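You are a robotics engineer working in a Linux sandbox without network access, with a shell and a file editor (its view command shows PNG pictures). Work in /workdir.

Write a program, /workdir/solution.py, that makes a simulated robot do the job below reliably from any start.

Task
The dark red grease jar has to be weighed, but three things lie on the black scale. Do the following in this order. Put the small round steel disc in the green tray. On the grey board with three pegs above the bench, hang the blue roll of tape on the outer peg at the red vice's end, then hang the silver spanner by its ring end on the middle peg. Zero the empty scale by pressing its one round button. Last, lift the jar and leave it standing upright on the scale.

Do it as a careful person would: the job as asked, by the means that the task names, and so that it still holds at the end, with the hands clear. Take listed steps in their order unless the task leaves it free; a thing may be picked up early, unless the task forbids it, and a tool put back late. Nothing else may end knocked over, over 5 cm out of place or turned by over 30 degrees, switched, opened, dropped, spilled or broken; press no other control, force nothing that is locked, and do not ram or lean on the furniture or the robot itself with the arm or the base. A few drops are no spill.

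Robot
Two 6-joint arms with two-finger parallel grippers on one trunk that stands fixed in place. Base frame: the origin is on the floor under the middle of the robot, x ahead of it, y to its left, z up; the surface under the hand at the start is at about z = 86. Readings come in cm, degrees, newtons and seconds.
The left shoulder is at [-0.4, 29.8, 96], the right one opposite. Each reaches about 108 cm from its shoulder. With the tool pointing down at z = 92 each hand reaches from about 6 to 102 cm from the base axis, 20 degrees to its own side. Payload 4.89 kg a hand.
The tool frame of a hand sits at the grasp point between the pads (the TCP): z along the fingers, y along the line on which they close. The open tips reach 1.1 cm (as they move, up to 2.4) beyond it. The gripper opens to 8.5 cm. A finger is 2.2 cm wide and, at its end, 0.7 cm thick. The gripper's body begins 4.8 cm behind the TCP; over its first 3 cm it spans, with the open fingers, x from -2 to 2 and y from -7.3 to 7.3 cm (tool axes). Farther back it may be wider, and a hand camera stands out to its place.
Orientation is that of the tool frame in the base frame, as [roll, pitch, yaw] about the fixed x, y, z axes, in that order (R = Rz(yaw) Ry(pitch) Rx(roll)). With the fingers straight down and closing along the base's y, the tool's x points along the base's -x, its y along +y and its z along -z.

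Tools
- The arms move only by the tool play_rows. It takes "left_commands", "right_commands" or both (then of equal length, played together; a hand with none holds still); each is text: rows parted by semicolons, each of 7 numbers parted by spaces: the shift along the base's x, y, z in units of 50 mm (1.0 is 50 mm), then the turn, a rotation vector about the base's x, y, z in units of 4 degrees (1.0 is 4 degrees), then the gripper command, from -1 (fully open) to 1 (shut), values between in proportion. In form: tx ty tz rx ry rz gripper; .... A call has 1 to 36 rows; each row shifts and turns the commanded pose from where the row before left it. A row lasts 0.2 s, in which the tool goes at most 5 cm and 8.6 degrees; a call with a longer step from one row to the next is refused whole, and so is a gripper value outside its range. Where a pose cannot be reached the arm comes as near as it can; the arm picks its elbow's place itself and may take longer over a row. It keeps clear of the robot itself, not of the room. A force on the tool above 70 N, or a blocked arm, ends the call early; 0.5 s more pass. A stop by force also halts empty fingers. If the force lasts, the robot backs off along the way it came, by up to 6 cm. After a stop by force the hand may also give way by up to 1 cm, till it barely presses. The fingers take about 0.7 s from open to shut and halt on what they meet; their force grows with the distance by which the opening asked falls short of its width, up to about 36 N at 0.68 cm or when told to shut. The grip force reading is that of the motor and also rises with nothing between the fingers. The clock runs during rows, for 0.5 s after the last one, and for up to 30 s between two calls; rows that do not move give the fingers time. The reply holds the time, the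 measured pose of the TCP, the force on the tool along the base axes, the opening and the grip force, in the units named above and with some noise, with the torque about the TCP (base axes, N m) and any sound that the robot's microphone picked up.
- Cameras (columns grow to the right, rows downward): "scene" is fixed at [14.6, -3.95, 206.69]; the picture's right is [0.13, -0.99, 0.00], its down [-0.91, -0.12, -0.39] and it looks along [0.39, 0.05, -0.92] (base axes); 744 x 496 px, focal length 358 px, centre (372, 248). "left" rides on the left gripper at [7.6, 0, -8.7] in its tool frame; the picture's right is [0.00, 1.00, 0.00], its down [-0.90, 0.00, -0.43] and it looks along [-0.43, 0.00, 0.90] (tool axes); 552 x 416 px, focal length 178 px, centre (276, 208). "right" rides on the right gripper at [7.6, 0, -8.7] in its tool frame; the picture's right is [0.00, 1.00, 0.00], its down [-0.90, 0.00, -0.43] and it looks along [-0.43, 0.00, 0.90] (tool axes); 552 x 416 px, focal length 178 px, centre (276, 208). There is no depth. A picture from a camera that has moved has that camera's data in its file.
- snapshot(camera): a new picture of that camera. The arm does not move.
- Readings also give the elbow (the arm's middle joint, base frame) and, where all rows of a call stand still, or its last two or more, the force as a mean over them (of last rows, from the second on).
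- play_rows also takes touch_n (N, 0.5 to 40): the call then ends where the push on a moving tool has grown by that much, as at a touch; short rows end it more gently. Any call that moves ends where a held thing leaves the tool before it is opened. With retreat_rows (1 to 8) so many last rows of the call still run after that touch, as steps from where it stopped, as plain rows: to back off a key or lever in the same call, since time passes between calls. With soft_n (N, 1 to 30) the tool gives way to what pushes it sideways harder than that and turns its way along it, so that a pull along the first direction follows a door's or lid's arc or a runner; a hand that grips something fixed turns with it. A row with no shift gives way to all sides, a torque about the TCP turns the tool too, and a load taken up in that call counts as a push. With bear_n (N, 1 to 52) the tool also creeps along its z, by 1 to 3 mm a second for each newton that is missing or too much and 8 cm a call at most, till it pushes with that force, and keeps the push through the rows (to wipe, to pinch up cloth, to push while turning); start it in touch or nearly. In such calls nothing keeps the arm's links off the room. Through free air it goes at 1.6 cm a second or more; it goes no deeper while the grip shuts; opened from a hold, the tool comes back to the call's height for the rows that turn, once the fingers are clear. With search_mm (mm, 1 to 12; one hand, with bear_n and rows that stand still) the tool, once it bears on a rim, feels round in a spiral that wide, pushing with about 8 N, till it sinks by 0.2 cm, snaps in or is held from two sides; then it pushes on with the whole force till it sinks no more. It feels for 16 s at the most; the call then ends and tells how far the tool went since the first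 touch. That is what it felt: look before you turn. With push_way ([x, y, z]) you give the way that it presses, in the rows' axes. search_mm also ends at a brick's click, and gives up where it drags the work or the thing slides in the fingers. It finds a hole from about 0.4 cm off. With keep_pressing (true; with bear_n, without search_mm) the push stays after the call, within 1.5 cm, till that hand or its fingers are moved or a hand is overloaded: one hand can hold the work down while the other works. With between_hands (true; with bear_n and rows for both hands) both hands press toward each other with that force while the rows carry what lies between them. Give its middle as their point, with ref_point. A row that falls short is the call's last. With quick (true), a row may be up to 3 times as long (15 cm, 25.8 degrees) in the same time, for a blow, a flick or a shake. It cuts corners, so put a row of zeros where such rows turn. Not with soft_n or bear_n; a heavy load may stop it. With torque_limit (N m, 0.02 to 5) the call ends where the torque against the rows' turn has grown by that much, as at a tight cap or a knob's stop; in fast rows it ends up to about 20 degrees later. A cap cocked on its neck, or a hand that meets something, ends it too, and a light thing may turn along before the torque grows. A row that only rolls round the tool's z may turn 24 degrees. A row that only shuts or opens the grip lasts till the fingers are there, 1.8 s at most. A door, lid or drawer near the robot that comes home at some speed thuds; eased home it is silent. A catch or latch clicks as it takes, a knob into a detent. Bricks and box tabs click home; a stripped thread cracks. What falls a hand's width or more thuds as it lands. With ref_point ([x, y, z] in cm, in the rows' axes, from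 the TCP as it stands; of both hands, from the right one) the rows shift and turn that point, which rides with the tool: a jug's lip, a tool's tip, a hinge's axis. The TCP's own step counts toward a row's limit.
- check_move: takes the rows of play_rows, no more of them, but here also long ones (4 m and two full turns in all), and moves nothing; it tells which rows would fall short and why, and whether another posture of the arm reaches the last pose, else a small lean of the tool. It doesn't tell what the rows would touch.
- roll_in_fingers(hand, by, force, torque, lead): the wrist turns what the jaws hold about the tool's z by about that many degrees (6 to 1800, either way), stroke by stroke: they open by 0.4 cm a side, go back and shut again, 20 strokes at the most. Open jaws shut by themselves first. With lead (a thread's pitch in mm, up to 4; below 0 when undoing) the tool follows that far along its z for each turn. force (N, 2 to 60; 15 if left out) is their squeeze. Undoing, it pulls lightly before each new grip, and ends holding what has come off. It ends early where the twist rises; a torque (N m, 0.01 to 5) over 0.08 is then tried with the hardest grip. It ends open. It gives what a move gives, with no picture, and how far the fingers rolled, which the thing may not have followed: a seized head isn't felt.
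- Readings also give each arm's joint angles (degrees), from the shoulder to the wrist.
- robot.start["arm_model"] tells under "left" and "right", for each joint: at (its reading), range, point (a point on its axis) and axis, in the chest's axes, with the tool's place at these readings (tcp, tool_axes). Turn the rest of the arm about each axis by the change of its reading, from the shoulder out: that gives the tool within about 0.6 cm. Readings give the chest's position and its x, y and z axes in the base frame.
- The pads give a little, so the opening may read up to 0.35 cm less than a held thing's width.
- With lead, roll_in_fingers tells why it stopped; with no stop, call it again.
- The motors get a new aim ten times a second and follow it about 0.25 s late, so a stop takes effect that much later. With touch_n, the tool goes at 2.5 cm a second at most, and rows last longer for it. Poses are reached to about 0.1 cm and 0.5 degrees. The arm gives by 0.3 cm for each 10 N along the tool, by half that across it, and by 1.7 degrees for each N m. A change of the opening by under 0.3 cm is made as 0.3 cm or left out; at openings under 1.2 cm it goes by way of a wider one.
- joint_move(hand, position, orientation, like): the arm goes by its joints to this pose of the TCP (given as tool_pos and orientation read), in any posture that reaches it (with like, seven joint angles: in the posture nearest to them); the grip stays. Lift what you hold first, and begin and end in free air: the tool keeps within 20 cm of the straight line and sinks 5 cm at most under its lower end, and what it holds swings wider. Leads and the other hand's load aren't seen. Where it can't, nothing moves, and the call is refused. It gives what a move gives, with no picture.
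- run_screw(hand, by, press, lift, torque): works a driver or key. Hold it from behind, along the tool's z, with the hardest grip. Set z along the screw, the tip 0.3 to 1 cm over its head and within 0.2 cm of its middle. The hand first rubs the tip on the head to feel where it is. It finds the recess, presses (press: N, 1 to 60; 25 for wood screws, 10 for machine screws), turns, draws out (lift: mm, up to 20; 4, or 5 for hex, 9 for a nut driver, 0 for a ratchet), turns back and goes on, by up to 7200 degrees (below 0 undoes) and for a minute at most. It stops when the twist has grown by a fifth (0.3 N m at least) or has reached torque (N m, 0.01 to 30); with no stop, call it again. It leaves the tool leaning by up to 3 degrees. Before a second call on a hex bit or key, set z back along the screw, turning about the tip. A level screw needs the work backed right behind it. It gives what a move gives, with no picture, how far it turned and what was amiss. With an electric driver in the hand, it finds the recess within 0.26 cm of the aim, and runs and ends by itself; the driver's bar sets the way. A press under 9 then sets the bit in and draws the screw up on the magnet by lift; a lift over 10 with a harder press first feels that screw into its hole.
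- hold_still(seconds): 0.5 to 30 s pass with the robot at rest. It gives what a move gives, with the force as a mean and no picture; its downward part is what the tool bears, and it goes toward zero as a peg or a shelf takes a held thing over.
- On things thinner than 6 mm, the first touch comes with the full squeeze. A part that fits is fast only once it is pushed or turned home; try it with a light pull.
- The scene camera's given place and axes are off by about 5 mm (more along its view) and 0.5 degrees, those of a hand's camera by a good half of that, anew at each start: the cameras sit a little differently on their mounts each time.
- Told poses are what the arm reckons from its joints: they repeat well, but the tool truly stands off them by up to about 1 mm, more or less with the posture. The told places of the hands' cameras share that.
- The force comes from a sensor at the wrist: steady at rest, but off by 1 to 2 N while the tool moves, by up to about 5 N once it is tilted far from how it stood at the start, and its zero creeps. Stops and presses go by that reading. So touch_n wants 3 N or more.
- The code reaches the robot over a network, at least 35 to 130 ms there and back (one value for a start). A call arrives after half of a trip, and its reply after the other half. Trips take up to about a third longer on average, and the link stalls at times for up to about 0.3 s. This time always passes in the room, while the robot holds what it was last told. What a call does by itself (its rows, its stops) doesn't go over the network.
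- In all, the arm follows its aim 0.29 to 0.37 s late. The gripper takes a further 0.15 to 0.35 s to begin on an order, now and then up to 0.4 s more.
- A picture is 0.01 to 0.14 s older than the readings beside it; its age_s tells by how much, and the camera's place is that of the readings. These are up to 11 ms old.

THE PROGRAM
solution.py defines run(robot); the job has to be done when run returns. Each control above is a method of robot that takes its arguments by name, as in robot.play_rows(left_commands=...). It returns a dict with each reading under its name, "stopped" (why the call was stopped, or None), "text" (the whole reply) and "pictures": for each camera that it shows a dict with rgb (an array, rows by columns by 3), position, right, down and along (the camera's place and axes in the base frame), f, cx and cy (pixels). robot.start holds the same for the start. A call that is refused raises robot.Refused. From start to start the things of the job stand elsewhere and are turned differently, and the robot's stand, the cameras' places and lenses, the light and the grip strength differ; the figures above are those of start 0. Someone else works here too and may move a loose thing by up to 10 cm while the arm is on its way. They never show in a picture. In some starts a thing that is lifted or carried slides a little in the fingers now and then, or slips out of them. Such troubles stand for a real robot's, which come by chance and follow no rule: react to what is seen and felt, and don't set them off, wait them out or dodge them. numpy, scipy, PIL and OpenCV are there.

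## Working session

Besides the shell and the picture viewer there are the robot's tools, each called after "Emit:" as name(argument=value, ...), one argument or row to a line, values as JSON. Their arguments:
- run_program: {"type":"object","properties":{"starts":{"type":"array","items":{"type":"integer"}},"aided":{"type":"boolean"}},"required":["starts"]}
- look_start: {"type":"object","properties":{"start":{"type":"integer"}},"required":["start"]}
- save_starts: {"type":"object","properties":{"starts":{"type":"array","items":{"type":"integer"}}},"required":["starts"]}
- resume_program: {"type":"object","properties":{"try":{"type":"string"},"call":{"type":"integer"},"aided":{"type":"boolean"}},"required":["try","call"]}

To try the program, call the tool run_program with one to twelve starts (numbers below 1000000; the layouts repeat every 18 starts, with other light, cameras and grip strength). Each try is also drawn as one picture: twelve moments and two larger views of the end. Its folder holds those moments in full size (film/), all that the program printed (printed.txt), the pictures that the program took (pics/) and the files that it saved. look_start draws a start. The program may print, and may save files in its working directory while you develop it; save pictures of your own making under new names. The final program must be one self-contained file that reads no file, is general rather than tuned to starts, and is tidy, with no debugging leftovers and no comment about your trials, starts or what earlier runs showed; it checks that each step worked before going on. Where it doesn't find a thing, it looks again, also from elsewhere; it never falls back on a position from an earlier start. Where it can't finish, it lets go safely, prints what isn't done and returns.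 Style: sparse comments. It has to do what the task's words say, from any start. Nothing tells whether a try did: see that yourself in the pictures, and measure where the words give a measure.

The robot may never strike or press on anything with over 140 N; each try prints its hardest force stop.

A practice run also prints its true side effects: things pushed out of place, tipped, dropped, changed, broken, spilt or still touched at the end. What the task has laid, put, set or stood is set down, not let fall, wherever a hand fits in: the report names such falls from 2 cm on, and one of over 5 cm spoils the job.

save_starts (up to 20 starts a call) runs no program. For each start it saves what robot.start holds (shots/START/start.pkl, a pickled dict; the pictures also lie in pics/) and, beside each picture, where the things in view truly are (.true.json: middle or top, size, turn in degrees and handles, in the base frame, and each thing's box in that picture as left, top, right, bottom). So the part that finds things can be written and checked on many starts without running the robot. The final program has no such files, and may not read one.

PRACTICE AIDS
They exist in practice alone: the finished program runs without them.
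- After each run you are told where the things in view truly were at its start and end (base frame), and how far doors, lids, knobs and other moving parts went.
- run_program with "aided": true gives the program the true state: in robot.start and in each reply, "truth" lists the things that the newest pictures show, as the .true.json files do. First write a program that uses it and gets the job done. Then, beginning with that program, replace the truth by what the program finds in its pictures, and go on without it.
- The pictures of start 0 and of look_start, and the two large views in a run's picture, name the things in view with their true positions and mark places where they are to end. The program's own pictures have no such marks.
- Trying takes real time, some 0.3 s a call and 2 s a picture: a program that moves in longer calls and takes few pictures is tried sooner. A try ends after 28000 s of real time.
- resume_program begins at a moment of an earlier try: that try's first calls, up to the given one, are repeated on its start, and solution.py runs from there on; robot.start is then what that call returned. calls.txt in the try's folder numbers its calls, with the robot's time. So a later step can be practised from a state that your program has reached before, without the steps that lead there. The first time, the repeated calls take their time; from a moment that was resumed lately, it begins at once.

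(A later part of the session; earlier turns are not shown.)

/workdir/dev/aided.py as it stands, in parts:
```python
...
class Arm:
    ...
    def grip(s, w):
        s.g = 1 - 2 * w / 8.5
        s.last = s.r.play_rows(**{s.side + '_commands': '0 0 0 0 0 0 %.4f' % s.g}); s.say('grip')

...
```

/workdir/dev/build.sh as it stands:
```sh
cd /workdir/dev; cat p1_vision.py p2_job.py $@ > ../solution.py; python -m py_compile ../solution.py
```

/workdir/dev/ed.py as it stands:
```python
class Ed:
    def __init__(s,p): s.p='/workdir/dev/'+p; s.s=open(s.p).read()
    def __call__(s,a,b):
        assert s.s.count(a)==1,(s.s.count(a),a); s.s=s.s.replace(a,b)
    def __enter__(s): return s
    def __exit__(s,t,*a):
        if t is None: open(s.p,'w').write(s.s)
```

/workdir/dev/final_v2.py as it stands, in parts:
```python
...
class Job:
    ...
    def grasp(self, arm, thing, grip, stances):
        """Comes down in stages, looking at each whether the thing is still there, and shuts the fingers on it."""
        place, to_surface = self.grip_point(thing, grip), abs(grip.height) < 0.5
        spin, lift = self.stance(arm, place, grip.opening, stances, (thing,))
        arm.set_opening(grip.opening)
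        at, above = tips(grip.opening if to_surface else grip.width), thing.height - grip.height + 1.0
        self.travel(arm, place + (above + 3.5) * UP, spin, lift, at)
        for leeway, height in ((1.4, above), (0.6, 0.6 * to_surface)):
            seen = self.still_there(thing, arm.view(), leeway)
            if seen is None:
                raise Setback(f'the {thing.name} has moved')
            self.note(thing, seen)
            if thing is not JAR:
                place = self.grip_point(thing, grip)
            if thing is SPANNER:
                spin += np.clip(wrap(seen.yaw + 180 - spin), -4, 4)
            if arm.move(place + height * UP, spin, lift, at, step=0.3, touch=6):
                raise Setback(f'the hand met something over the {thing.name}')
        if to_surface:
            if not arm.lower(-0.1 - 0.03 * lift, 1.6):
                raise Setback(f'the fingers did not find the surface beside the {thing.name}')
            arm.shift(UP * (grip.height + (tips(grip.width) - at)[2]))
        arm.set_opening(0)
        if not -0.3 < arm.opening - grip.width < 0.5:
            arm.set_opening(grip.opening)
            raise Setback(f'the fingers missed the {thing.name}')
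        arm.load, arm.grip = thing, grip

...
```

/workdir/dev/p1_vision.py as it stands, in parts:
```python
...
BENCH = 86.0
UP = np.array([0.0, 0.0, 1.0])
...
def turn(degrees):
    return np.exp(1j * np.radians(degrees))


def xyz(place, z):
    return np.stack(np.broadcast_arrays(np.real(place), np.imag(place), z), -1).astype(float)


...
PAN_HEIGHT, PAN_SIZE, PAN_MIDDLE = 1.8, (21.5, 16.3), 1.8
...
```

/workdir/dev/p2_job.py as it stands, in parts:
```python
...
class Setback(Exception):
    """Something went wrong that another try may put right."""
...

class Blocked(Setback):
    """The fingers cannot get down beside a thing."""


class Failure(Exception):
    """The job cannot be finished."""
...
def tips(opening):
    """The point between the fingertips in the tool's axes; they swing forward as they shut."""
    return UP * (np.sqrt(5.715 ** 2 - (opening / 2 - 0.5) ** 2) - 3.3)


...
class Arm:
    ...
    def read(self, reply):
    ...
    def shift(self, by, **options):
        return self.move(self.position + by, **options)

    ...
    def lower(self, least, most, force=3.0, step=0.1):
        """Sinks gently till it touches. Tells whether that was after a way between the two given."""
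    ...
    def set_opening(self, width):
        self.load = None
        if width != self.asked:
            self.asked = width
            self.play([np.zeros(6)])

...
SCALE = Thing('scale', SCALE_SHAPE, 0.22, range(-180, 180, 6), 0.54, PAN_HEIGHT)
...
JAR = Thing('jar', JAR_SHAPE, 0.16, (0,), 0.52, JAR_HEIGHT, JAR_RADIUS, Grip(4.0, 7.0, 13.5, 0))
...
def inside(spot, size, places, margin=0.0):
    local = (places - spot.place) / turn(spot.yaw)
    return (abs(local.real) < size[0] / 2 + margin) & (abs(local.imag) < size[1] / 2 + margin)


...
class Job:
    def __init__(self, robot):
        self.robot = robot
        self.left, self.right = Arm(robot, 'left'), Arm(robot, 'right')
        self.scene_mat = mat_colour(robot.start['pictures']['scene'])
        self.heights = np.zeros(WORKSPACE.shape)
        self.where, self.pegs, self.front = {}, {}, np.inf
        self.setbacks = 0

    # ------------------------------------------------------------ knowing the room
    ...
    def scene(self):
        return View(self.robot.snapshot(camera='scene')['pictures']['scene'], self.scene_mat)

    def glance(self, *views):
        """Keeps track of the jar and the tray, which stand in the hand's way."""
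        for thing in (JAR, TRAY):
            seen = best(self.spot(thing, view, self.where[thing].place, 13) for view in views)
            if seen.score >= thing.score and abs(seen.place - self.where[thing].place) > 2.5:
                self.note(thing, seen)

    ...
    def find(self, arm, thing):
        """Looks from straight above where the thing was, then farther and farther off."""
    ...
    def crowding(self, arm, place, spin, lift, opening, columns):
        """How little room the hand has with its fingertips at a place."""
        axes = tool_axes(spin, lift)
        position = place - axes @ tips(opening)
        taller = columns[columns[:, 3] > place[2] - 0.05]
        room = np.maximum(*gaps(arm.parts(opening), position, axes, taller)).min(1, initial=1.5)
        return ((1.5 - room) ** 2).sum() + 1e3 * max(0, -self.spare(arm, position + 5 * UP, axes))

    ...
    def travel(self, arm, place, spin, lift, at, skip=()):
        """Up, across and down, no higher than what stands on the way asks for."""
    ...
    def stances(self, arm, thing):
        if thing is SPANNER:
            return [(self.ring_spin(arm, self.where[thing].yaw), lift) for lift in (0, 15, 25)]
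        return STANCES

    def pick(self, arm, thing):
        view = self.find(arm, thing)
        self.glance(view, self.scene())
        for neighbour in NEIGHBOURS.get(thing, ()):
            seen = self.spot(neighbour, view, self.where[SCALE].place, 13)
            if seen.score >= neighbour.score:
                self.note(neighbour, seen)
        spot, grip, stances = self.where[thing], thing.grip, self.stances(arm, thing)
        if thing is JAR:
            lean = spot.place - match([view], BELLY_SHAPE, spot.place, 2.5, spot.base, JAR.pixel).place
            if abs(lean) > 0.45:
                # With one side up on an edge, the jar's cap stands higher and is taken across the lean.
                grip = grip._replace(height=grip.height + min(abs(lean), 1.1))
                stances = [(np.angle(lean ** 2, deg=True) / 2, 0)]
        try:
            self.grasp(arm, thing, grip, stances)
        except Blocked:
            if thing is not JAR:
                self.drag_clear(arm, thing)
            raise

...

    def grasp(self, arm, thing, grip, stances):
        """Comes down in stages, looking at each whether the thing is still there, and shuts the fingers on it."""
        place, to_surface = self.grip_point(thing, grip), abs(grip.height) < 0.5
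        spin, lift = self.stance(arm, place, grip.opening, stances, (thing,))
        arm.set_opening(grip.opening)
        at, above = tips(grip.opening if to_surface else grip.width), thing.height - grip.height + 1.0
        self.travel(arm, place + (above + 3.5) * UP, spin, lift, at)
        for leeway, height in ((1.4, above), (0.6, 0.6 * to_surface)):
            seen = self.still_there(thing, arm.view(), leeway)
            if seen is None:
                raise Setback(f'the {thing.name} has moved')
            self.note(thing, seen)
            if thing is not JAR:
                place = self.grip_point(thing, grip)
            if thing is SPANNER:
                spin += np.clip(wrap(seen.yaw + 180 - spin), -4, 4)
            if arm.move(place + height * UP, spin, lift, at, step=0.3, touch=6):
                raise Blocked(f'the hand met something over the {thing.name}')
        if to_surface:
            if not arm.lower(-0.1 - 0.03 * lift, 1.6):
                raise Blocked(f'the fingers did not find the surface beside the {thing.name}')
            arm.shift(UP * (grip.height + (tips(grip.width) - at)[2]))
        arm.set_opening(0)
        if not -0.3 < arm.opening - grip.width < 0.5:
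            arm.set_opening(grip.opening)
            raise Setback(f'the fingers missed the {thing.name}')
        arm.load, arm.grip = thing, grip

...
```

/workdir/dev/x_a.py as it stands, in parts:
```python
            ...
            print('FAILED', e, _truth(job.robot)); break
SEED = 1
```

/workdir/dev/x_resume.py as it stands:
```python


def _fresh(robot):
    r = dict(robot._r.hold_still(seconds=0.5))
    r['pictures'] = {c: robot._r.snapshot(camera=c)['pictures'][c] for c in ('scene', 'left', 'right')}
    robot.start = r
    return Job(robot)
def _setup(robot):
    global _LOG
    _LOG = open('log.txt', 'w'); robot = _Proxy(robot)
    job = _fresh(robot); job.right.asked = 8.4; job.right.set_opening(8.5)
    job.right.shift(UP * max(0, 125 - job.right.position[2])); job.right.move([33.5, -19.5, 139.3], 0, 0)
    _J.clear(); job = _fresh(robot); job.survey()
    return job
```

Emit:
resume_program(
  try="025_start109",
  call=160,
  aided=true,
)

```text
start 109: the program ran to its end; ended at 823 s after 357 calls; force stops 0; side effects: none; picture: runs/027_start109/film.png
truly, at the start (base frame, cm): steel setting disc middle [39.5, -7.2, 88.3], turned 180.0 degrees; green pass tray middle [64.6, -18.9, 87.5], turned 165.0 degrees; insulating tape middle [41.3, -0.5, 88.7], turned -90.0 degrees; right peg top [98.0, -12.0, 132.3], turned -90.0 degrees; spanner middle [51.3, -3.0, 88.2], turned -79.0 degrees; middle peg top [98.0, 4.0, 132.3], turned -90.0 degrees; parts scale tare button middle [34.4, -10.0, 87.9], slid to -0.0 (shut 0.0, open 0.2); grease jar middle [44.5, 17.6, 93.5], turned 152.0 degrees; parts scale pan top [44.8, -4.5, 87.8], turned -90.0 degrees
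truly, at the end (base frame, cm): steel setting disc middle [64.6, -19.1, 86.9], turned 61.0 degrees; green pass tray middle [64.6, -18.9, 87.5], turned 165.0 degrees; insulating tape middle [97.4, -12.0, 130.6], turned 90.0 degrees; right peg top [98.0, -12.0, 132.3], turned -90.0 degrees; spanner middle [44.2, 5.0, 87.8], turned 104.0 degrees; middle peg top [98.0, 4.0, 132.3], turned -90.0 degrees; parts scale tare button middle [34.4, -10.0, 87.9], slid to -0.0 (shut 0.0, open 0.2); grease jar middle [44.7, 18.4, 93.5], turned 153.0 degrees; parts scale pan top [44.8, -4.5, 87.8], turned -90.0 degrees; parts scale middle [43.0, -4.5, 86.9], turned -90.0 degrees; gauge plunger middle [75.0, 1.0, 98.5], slid to -0.0 (shut 0.0, open 4.0); hex key middle [56.0, 35.0, 86.2], turned -82.0 degrees; flat screwdriver middle [69.0, 30.0, 87.5], turned -87.0 degrees; throttle knob middle [78.5, 24.0, 90.1], turned to 90.0 degrees (shut -90.0, open 90.0); blue rag middle [59.9, -34.5, 86.3], its own corners [[54.0, -29.5, 86.1], [53.9, -30.1, 86.3], [54.1, -30.1, 86.5], [54.4, -29.6, 86.6]], 27% lying open
truly, parts that move: parts scale tare button slides from 0 (shut) to 2 (open) mm: -0 at the start, -0 to -0 on the way, -0 at the end; gauge plunger slides from 0 (shut) to 40 (open) mm: -0 at the start, -0 to -0 on the way, -0 at the end; vice jaw slides from 0 (shut) to 80 (open) mm: -0 at the start, -0 to -0 on the way, -0 at the end; vice screw bar turns from 0 (shut) to 200 (open) degrees: -0 at the start, -0 to -0 on the way, -0 at the end; throttle knob turns from -90 (shut) to 90 (open) degrees: 90 at the start, 90 to 90 on the way, 90 at the end; hand valve lever turns from -20 (shut) to 20 (open) degrees: -20 at the start, -20 to -20 on the way, -20 at the end;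 test cylinder rod slides from 0 (shut) to 60 (open) mm: 0 at the start, 0 to 0 on the way, 0 at the end
Trying again: the hand met something over the spanner.
== 0 call 73 out 2.3 side 1 ([42.9, 7.0, 86.4], 170.0)
== 1 call 107 out 0.2 side 1 ([45.6, 4.2, 88.0], 113.0)
Trying again: the hand met something over the spanner.
== 2 call 160 out 1.0 side -1 ([41.6, -13.8, 87.9], 88.0)
Trying again: the hand met something over the spanner.
Trying again: the spanner slipped out of the fingers.
== 3 call 243 out 1.0 side 1 ([44.2, 5.0, 87.8], 104.0)
Trying again: the spanner has moved.
Trying again: the spanner has moved.
Trying again: the spanner has moved.
Trying again: the spanner has moved.
Trying again: the spanner has moved.
Trying again: the spanner has moved.
Trying again: the spanner has moved.
Trying again: the spanner has moved.
Trying again: the spanner has moved.
Trying again: the spanner has moved.
Trying again: the spanner has moved.
Trying again: the spanner has moved.
FAILED it went wrong 12 times ([44.2, 5.0, 87.8], 104.0)
```

```bash
cd /workdir; awk '$1>=243 && $1<=264' runs/027_start109/log.txt | grep -v "spot tray\|HELD" | cut -c1-130; grep "spot jar" runs/027_start109/log.txt | awk '$1>20 && NR%2==0 {printf "%s:%s %s  ", $1,$7,$8}' | cut -c1-500; echo; grep "still_there spanner" runs/027_start109/log.txt | awk '{printf "%s:%s ", $1,$6}'
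```

```text
243 666.4 move [44.98 1.01 97.08] -> False pos [45.05 0.99 97.04] sp 104 li 0 F [0.3 0.1 0.1] op 3.25
244 668.1 move [46.84 -6.46 86.00] -> False pos [44.96 0.93 103.34] sp 104 li 0 F [-0.3 -0.4  0.1] op 3.25
245 671.8 move [44.98 1.01 86.00] -> False pos [52.59 1.00 103.31] sp 0 li 0 F [0.2 0.3 0.2] op 3.25
246 671.8 PIC 49 right
246 671.8 spot spanner -> [0.76 (44.31 4.78) -76.07 86.00] 
246 671.8 note spanner [0.76 (44.31 4.78) -76.07 86.00] -> None 
247 671.8 PIC 50 scene
247 671.8 spot jar -> [0.42 (44.51 16.48) 0 86.00] 
247 671.8 spot jar -> [0.79 (44.64 18.70) 0 86.00] 
247 671.8 stance [44.31 4.78 86.00] -> [103.93 0] 
247 671.8 set_opening 3.20 -> None pos [52.59 1.00 103.31] sp 0 li 0 F [0.2 0.3 0.2] op 3.25
248 676.5 move [44.31 4.78 101.00] -> False pos [44.34 4.77 103.31] sp 104 li 0 F [ 0.1 -0.3 -0.1] op 3.25
249 678.0 move [44.31 4.78 91.40] -> False pos [44.31 4.78 93.74] sp 104 li 0 F [ 0.2 -0.3  0.4] op 3.25
250 678.0 PIC 51 right
250 678.0 still_there spanner -> None 
250 678.0 grasp RAISED Setback('the spanner has moved')
251 679.7 move [44.31 4.78 98.74] -> False pos [44.30 4.77 98.72] sp 104 li 0 F [-0.5  0.3 -0.5] op 3.25
252 681.0 move [46.20 -2.56 86.00] -> False pos [44.38 4.85 103.34] sp 104 li 0 F [0.5 0.7 0. ] op 3.25
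253 684.7 move [44.31 4.78 86.00] -> False pos [51.89 4.75 103.21] sp 0 li 0 F [0.3 0.4 0.4] op 3.25
254 684.7 PIC 52 right
254 684.7 spot spanner -> [0.69 (44.44 4.32) -76.34 86.00] 
254 684.7 note spanner [0.69 (44.44 4.32) -76.34 86.00] -> None 
255 684.7 PIC 53 scene
255 684.7 spot jar -> [0.62 (44.52 18.11) 0 86.00] 
255 684.7 spot jar -> [0.80 (44.64 18.70) 0 86.00] 
255 684.7 stance [44.44 4.32 86.00] -> [103.66 0] 
255 684.7 set_opening 3.20 -> None pos [51.89 4.75 103.21] sp 0 li 0 F [0.3 0.4 0.4] op 3.25
256 689.5 move [44.44 4.32 100.90] -> False pos [44.42 4.34 103.18] sp 104 li 0 F [ 0.2  0.2 -0.7] op 3.25
257 691.0 move [44.44 4.32 91.40] -> False pos [44.43 4.31 93.75] sp 104 li 0 F [ 0.4 -0.2  0.2] op 3.25
258 691.0 PIC 54 right
258 691.0 still_there spanner -> None 
258 691.0 grasp RAISED Setback('the spanner has moved')
259 692.6 move [44.43 4.31 98.75] -> False pos [44.41 4.29 98.74] sp 104 li 0 F [ 0.2  0.  -0.4] op 3.25
260 694.0 move [46.27 -3.14 86.00] -> False pos [44.48 4.24 103.27] sp 104 li 0 F [-0.1  0.1  0.1] op 3.25
261 697.7 move [44.44 4.32 86.00] -> False pos [52.05 4.26 103.30] sp 0 li 0 F [0.8 0.7 0.1] op 3.25
262 697.7 PIC 55 right
262 697.7 spot spanner -> [0.68 (44.36 4.40) -76.12 86.00] 
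262 697.7 note spanner [0.68 (44.36 4.40) -76.12 86.00] -> None 
263 697.7 PIC 56 scene
263 697.7 spot jar -> [0.59 (44.52 18.06) 0 86.00] 
263 697.7 spot jar -> [0.79 (44.64 18.70) 0 86.00] 
263 697.7 stance [44.36 4.40 86.00] -> [103.88 0] 
263 697.7 set_opening 3.20 -> None pos [52.05 4.26 103.30] sp 0 li 0 F [0.8 0.7 0.1] op 3.25
264 702.5 move [44.36 4.40 100.99] -> False pos [44.41 4.48 103.25] sp 104 li 0 F [0.7 0.  0.2] op 3.25
22:(44.48 17.90)  42:(44.48 17.91)  77:(44.48 17.92)  111:(44.64 18.70)  130:(44.64 18.70)  164:(44.64 18.70)  183:(44.64 18.70)  215:(44.64 18.70)  247:(44.64 18.70)  255:(44.64 18.70)  263:(44.64 18.70)  271:(44.64 18.70)  279:(44.64 18.70)  287:(44.64 18.70)  295:(44.64 18.70)  303:(44.64 18.70)  311:(44.64 18.70)  319:(44.64 18.70)  327:(44.64 18.70)  335:(44.64 18.70)  

26:[0.78 28:[0.73 46:[0.79 48:[0.72 63:[0.61 65:[0.60 80:[0.82 82:[0.75 97:[0.60 99:[0.59 114:[0.56 116:[0.53 134:[0.59 136:[0.61 150:[0.59 152:[0.65 167:[0.72 169:[0.66 187:[0.71 189:[0.66 203:[0.71 205:[0.64 218:[0.84 220:[0.78 233:[0.69 235:[0.58 250:None 258:None 266:None 274:None 282:None 290:None 298:None 306:None 314:None 322:None 330:None 338:None 
```

```bash
cd /workdir/dev; python - <<'E'
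from ed import Ed
import re
s=open('p2_job.py').read()
a=s.index("        try:\n            self.grasp(arm, thing, grip, stances)"); b=s.index("    def grasp(self")
s=s[:a]+'''        self.missed = spot.place
        self.grasp(arm, thing, grip, stances)
        self.missed = np.inf

    def drag_clear(self, arm, thing):
        """Slides a flat thing, under the shut fingertips, to where it lies level and the fingers have room."""
        spot, scale, columns = self.where[thing], self.where[SCALE], self.columns((thing,))
        spine = spot.place + thing.spine * turn(spot.yaw)
        over_pan = inside(scale, PAN_SIZE, spine).any()
        stance = self.stance(arm, xyz(spot.place, spot.base + thing.height), 0, self.stances(arm, thing), (thing,))

        def cost(way):
            surface = BENCH + PAN_HEIGHT * (over_pan and inside(scale, PAN_SIZE, spot.place + way, -1.8))
            return 0.5 * abs(way) + np.mean([self.crowding(arm, place, *stance, thing.grip.opening, columns)
                                             for place in xyz(spine + way, surface + 0.1)])

        way = min(np.outer((3, 6), turn(np.arange(0, 360, 30))).ravel(), key=cost)
        steps = round(abs(way))
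        arm.set_opening(0)
        self.travel(arm, xyz(spot.place, spot.base + 3.5), *stance, tips(0))
        for _ in range(steps):
            if not arm.lower(-0.3, 4, force=4) or arm.shift(xyz(way / steps, -0.15), step=0.25, touch=15):
                break
        arm.shift(3 * UP, step=1)

'''+s[b:]
open('p2_job.py','w').write(s)
with Ed('p2_job.py') as rep:
    rep('''class Blocked(Setback):
    """The fingers cannot get down beside a thing."""


''','')
    rep("raise Blocked(f'the hand met something over the {thing.name}')","raise Setback(f'the hand met something over the {thing.name}')")
    rep("raise Blocked(f'the fingers did not find the surface beside the {thing.name}')","raise Setback(f'the fingers did not find the surface beside the {thing.name}')")
    rep("""        view = self.find(arm, thing)
        self.glance(view, self.scene())
        for neighbour""","""        view = self.find(arm, thing)
        if thing is not JAR and abs(self.where[thing].place - self.missed) < 1.2:
            self.drag_clear(arm, thing)
            view = self.find(arm, thing)
        self.glance(view, self.scene())
        for neighbour""")
    rep("        self.setbacks = 0\n", "        self.setbacks, self.missed = 0, np.inf\n")
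    rep("raise Setback(f'the {thing.name} has moved')", "raise Setback(f'the {thing.name} does not lie as expected')")
E
sed -i 's/^SEED = 1/SEED = 1/' x_a.py; cd ..; sh dev/build.sh p3_log.py x_resume.py x_a.py
```

```text
(no output)
```

Emit:
resume_program(
  try="025_start109",
  call=160,
  aided=true,
)

```text
start 109: the program ran to its end; ended at 2198 s after 1173 calls; force stops 0; side effects: spanner is still touched; picture: runs/028_start109/film.png
truly, at the start (base frame, cm): steel setting disc middle [39.5, -7.2, 88.3], turned 180.0 degrees; green pass tray middle [64.6, -18.9, 87.5], turned 165.0 degrees; insulating tape middle [41.3, -0.5, 88.7], turned -90.0 degrees; right peg top [98.0, -12.0, 132.3], turned -90.0 degrees; spanner middle [51.3, -3.0, 88.2], turned -79.0 degrees; middle peg top [98.0, 4.0, 132.3], turned -90.0 degrees; parts scale tare button middle [34.4, -10.0, 87.9], slid to -0.0 (shut 0.0, open 0.2); grease jar middle [44.5, 17.6, 93.5], turned 152.0 degrees; parts scale pan top [44.8, -4.5, 87.8], turned -90.0 degrees
truly, at the end (base frame, cm): steel setting disc middle [64.6, -19.1, 86.9], turned 61.0 degrees; green pass tray middle [64.6, -18.9, 87.5], turned 165.0 degrees; insulating tape middle [97.4, -12.0, 130.6], turned 90.0 degrees; right peg top [98.0, -12.0, 132.3], turned -90.0 degrees; spanner middle [42.5, -4.3, 90.8], turned 179.0 degrees; middle peg top [98.0, 4.0, 132.3], turned -90.0 degrees; grease jar middle [44.7, 18.7, 93.5], turned 153.0 degrees; parts scale pan top [44.1, -4.8, 87.8], turned -90.0 degrees; parts scale middle [42.3, -4.8, 86.9], turned -90.0 degrees; gauge plunger middle [75.0, 1.0, 98.5], slid to -0.0 (shut 0.0, open 4.0); blue rag middle [59.9, -34.5, 86.3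], its own corners [[54.0, -29.5, 86.1], [53.9, -30.1, 86.3], [54.1, -30.1, 86.5], [54.4, -29.6, 86.6]], 27% lying open; hex key middle [56.0, 35.0, 86.2], turned -82.0 degrees; flat screwdriver middle [69.0, 30.0, 87.5], turned -87.0 degrees; throttle knob middle [78.5, 24.0, 90.1], turned to 90.0 degrees (shut -90.0, open 90.0)
truly, parts that move: parts scale tare button slides from 0 (shut) to 2 (open) mm: -0 at the start, -0 to -0 on the way, -0 at the end; gauge plunger slides from 0 (shut) to 40 (open) mm: -0 at the start, -0 to -0 on the way, -0 at the end; vice jaw slides from 0 (shut) to 80 (open) mm: -0 at the start, -0 to -0 on the way, -0 at the end; vice screw bar turns from 0 (shut) to 200 (open) degrees: -0 at the start, -0 to -0 on the way, -0 at the end; throttle knob turns from -90 (shut) to 90 (open) degrees: 90 at the start, 90 to 90 on the way, 90 at the end; hand valve lever turns from -20 (shut) to 20 (open) degrees: -20 at the start, -20 to -20 on the way, -20 at the end; test cylinder rod slides from 0 (shut) to 60 (open) mm: 0 at the start, 0 to 0 on the way, 0 at the end
Trying again: the hand met something over the spanner.
== 0 call 77 out 2.3 side 1 ([42.9, 7.2, 86.4], 170.0)
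Trying again: the spanner slipped out of the fingers.
Trying again: the hand met something over the spanner.
Trying again: the hand met something over the spanner.
== 1 call 183 out 0.2 side 1 ([45.5, 4.4, 87.9], 119.0)
Trying again: the hand met something over the spanner.
== 2 call 241 out 1.0 side -1 ([42.1, -14.7, 87.8], 82.0)
== 3 call 274 out 1.0 side 1 ([44.1, 5.2, 87.8], 99.0)
Trying again: the spanner does not lie as expected.
== 4 call 329 out 0.7 side -1 ([42.0, -14.9, 87.4], -18.0)
Trying again: the hand met something over the spanner.
Trying again: the hand met something over the spanner.
Trying again: the hand met something over the spanner.
Trying again: the hand met something over the spanner.
Trying again: the hand met something over the spanner.
Trying again: the hand met something over the spanner.
== 5 call 525 out -0.1 side -1 ([44.5, -2.6, 88.2], 91.0)
Trying again: the spanner slipped out of the fingers.
== 6 call 576 out 0.8 side -1 ([50.4, -15.6, 86.4], 176.0)
Trying again: the hand met something over the spanner.
== 7 call 636 out 1.6 side -1 ([45.8, -14.9, 87.6], -57.0)
Trying again: the hand met something over the spanner.
Trying again: the spanner slipped out of the fingers.
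== 8 call 718 out 2.4 side 0 ([57.9, -5.2, 86.4], -94.0)
== 9 call 752 out 1.3 side -1 ([49.3, -14.8, 87.7], 43.0)
Trying again: the hand met something over the spanner.
Trying again: the hand met something over the spanner.
Trying again: the spanner slipped out of the fingers.
== 10 call 870 out -0.7 side 0 ([53.4, -4.6, 88.0], -3.0)
Trying again: the spanner does not lie as expected.
== 11 call 932 out -0.6 side 0 ([55.7, -1.4, 87.6], 128.0)
Trying again: the hand met something over the spanner.
Trying again: the hand met something over the spanner.
== 12 call 1022 out 0.1 side -1 ([49.7, -14.9, 86.4], 13.0)
Trying again: the hand met something over the spanner.
== 13 call 1081 out 0.9 side 1 ([49.4, 4.5, 87.9], -89.0)
Trying again: the hand met something over the spanner.
```

```bash
cd /workdir; awk '$1>=329 && $1<=525' runs/028_start109/log.txt | grep "note spanner\|RAISED\| t15 \| t4 " | sed 's/ sp .* F / F /; s/ op .*//; s/-> None//' | cut -c1-110 | head -70
```

```text
332 881.1 note spanner [0.55 (41.61 -14.78) 163.03 86.00]  
336 885.1 note spanner [0.54 (41.86 -14.80) 161.43 86.00]  
338 888.4 note spanner [0.56 (41.80 -14.87) 162.92 86.00]  
339 889.6 grasp RAISED Setback('the hand met something over the spanner')
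343 894.5 note spanner [0.74 (41.25 -14.66) 162.72 86.00]  
347 904.7 move [41.30 -14.64 87.96] t4 -> True pos [41.27 -14.66 90.20] F [ 0.8 -1.   1. ]
348 906.5 move [41.77 -13.79 90.05] t15 -> False pos [41.81 -13.85 90.14] F [-0.1 -0.7  1.8]
349 907.7 move [41.81 -13.85 86.14] t4 -> True pos [41.83 -13.84 90.13] F [ 0.3 -0.3  2.5]
350 909.2 move [42.33 -12.97 89.98] t15 -> True pos [41.97 -13.42 90.19] F [-0.2  1.4  2.9]
354 914.2 note spanner [0.75 (41.36 -14.60) 163.47 86.00]  
359 919.7 note spanner [0.52 (41.83 -14.79) 162.95 86.00]  
361 922.9 note spanner [0.50 (41.73 -14.78) 163.72 86.00]  
362 924.3 grasp RAISED Setback('the hand met something over the spanner')
366 929.3 note spanner [0.76 (41.29 -14.56) 163.33 86.00]  
370 939.1 move [41.31 -14.57 87.86] t4 -> True pos [41.33 -14.53 90.22] F [-0.2 -0.4  1. ]
371 940.8 move [41.83 -13.66 90.07] t15 -> False pos [41.82 -13.75 90.14] F [-1.3 -1.9  2.8]
372 942.0 move [41.82 -13.75 86.14] t4 -> True pos [41.82 -13.75 90.15] F [ 0.4 -0.7  0.9]
373 943.6 move [42.32 -12.88 90.00] t15 -> True pos [42.18 -13.08 90.21] F [1.1 1.6 3.4]
377 948.6 note spanner [0.74 (41.33 -14.58) 164.00 86.00]  
382 954.0 note spanner [0.54 (41.83 -14.74) 163.41 86.00]  
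384 957.2 note spanner [0.56 (41.66 -14.75) 164.51 86.00]  
385 958.4 grasp RAISED Setback('the hand met something over the spanner')
389 963.0 note spanner [0.74 (41.07 -14.53) 164.24 86.00]  
393 973.3 move [41.04 -14.46 87.96] t4 -> True pos [41.03 -14.48 90.23] F [ 0.5 -0.2  1. ]
394 975.0 move [41.53 -13.61 90.08] t15 -> False pos [41.58 -13.71 90.16] F [-2.2 -3.9  6.7]
395 975.8 move [41.58 -13.71 86.16] t4 -> True pos [41.57 -13.66 90.19] F [-0.2 -0.5  0.6]
396 977.5 move [42.07 -12.79 90.04] t15 -> False pos [42.04 -12.85 90.19] F [-2.8 -3.1  6.2]
397 978.9 move [42.04 -12.85 86.19] t4 -> True pos [42.04 -12.83 90.20] F [-2.8 -2.1  6. ]
398 980.6 move [42.54 -11.96 90.05] t15 -> False pos [42.57 -12.02 90.19] F [-3.1 -2.2  6.4]
399 982.0 move [42.57 -12.02 86.19] t4 -> True pos [42.58 -12.00 90.19] F [-0.2 -0.1  1.4]
400 983.7 move [43.08 -11.13 90.04] t15 -> False pos [43.05 -11.16 90.18] F [-3.4 -4.1  7.2]
401 985.1 move [43.05 -11.16 86.18] t4 -> True pos [43.05 -11.15 90.19] F [-0.1 -1.3  1.7]
402 986.8 move [43.55 -10.28 90.04] t15 -> False pos [43.56 -10.28 90.18] F [-2.1 -2.2  5.1]
403 988.2 move [43.56 -10.28 86.18] t4 -> True pos [43.57 -10.27 90.19] F [-0.5 -0.8  0.8]
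404 989.9 move [44.07 -9.40 90.04] t15 -> False pos [44.04 -9.50 90.20] F [-3.  -3.9  7.5]
408 994.9 note spanner [0.75 (40.28 -14.42) 165.82 86.00]  
413 1000.2 note spanner [0.53 (40.83 -14.59) 165.17 86.00]  
415 1003.5 note spanner [0.56 (40.77 -14.64) 166.38 86.00]  
416 1004.9 grasp RAISED Setback('the hand met something over the spanner')
420 1009.5 note spanner [0.75 (40.18 -14.40) 165.99 86.00]  
424 1019.3 move [40.14 -14.33 87.89] t4 -> True pos [40.18 -14.32 90.23] F [-0.2 -0.1  0.5]
425 1021.0 move [40.68 -13.45 90.08] t15 -> False pos [40.67 -13.51 90.17] F [-1.7 -2.9  4.2]
426 1022.3 move [40.67 -13.51 86.17] t4 -> True pos [40.70 -13.50 90.16] F [ 0.1 -0.8  1.1]
427 1024.1 move [41.20 -12.63 90.01] t15 -> False pos [41.10 -12.73 90.19] F [-2.6 -3.9  7.6]
428 1025.2 move [41.10 -12.73 86.19] t4 -> True pos [41.12 -12.70 90.19] F [ 0.1 -0.4  0.9]
429 1026.9 move [41.62 -11.83 90.04] t15 -> False pos [41.70 -11.79 90.18] F [-3.2 -2.9  6.5]
430 1028.3 move [41.70 -11.79 86.18] t4 -> True pos [41.70 -11.79 90.19] F [-0.3 -0.7  1.1]
431 1030.0 move [42.20 -10.92 90.04] t15 -> False pos [42.17 -11.05 90.19] F [-2.6 -2.8  5.3]
432 1031.1 move [42.17 -11.05 86.19] t4 -> True pos [42.19 -11.01 90.20] F [ 0.  -0.7  0. ]
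433 1032.9 move [42.69 -10.14 90.05] t15 -> False pos [42.67 -10.15 90.20] F [-3.1 -2.9  6.6]
434 1034.3 move [42.67 -10.15 86.20] t4 -> True pos [42.68 -10.12 90.19] F [ 0.3 -0.6  1. ]
435 1036.0 move [43.18 -9.25 90.04] t15 -> False pos [43.15 -9.31 90.16] F [-2.7 -3.   7.3]
439 1041.1 note spanner [0.76 (39.61 -14.32) 167.62 86.00]  
444 1046.4 note spanner [0.55 (40.21 -14.54) 167.26 86.00]  
446 1049.9 note spanner [0.53 (40.05 -14.51) 167.73 86.00]  
447 1051.1 grasp RAISED Setback('the hand met something over the spanner')
451 1055.7 note spanner [0.76 (39.50 -14.32) 167.68 86.00]  
455 1065.7 move [39.50 -14.30 87.90] t4 -> True pos [39.50 -14.27 90.30] F [ 0.5 -0.8  1.1]
456 1067.4 move [40.00 -15.14 90.15] t15 -> False pos [40.03 -15.11 90.16] F [-0.5  0.7  3. ]
457 1068.7 move [40.03 -15.11 86.16] t4 -> True pos [40.03 -15.12 90.16] F [0.  0.4 0.9]
458 1070.4 move [40.53 -15.99 90.01] t15 -> False pos [40.50 -15.99 90.02] F [-0.8  0.3 -0.4]
459 1073.6 move [40.50 -15.99 86.02] t4 -> True pos [40.49 -16.01 88.94] F [ 0.  -0.1  0.5]
460 1075.3 move [40.99 -16.88 88.79] t15 -> False pos [41.05 -16.86 88.78] F [-0.6  0.   0. ]
461 1077.4 move [41.05 -16.86 84.78] t4 -> True pos [41.03 -16.87 88.40] F [-0.4 -0.5  1.1]
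462 1079.1 move [41.53 -17.74 88.25] t15 -> False pos [41.49 -17.64 88.40] F [-1.4  0.9  2.5]
463 1080.2 move [41.49 -17.64 84.40] t4 -> True pos [41.50 -17.64 88.40] F [-0.7  0.3  1.1]
464 1082.0 move [42.00 -18.51 88.25] t15 -> False pos [41.97 -18.41 88.37] F [-2.7  2.1  5.3]
465 1083.4 move [41.97 -18.41 84.37] t4 -> True pos [42.00 -18.45 88.37] F [ 0.1 -0.5  0.8]
466 1085.1 move [42.50 -19.32 88.22] t15 -> False pos [42.50 -19.28 88.38] F [-2.2  2.4  6.1]
470 1090.1 note spanner [0.84 (40.30 -14.90) 176.86 86.00]  
```

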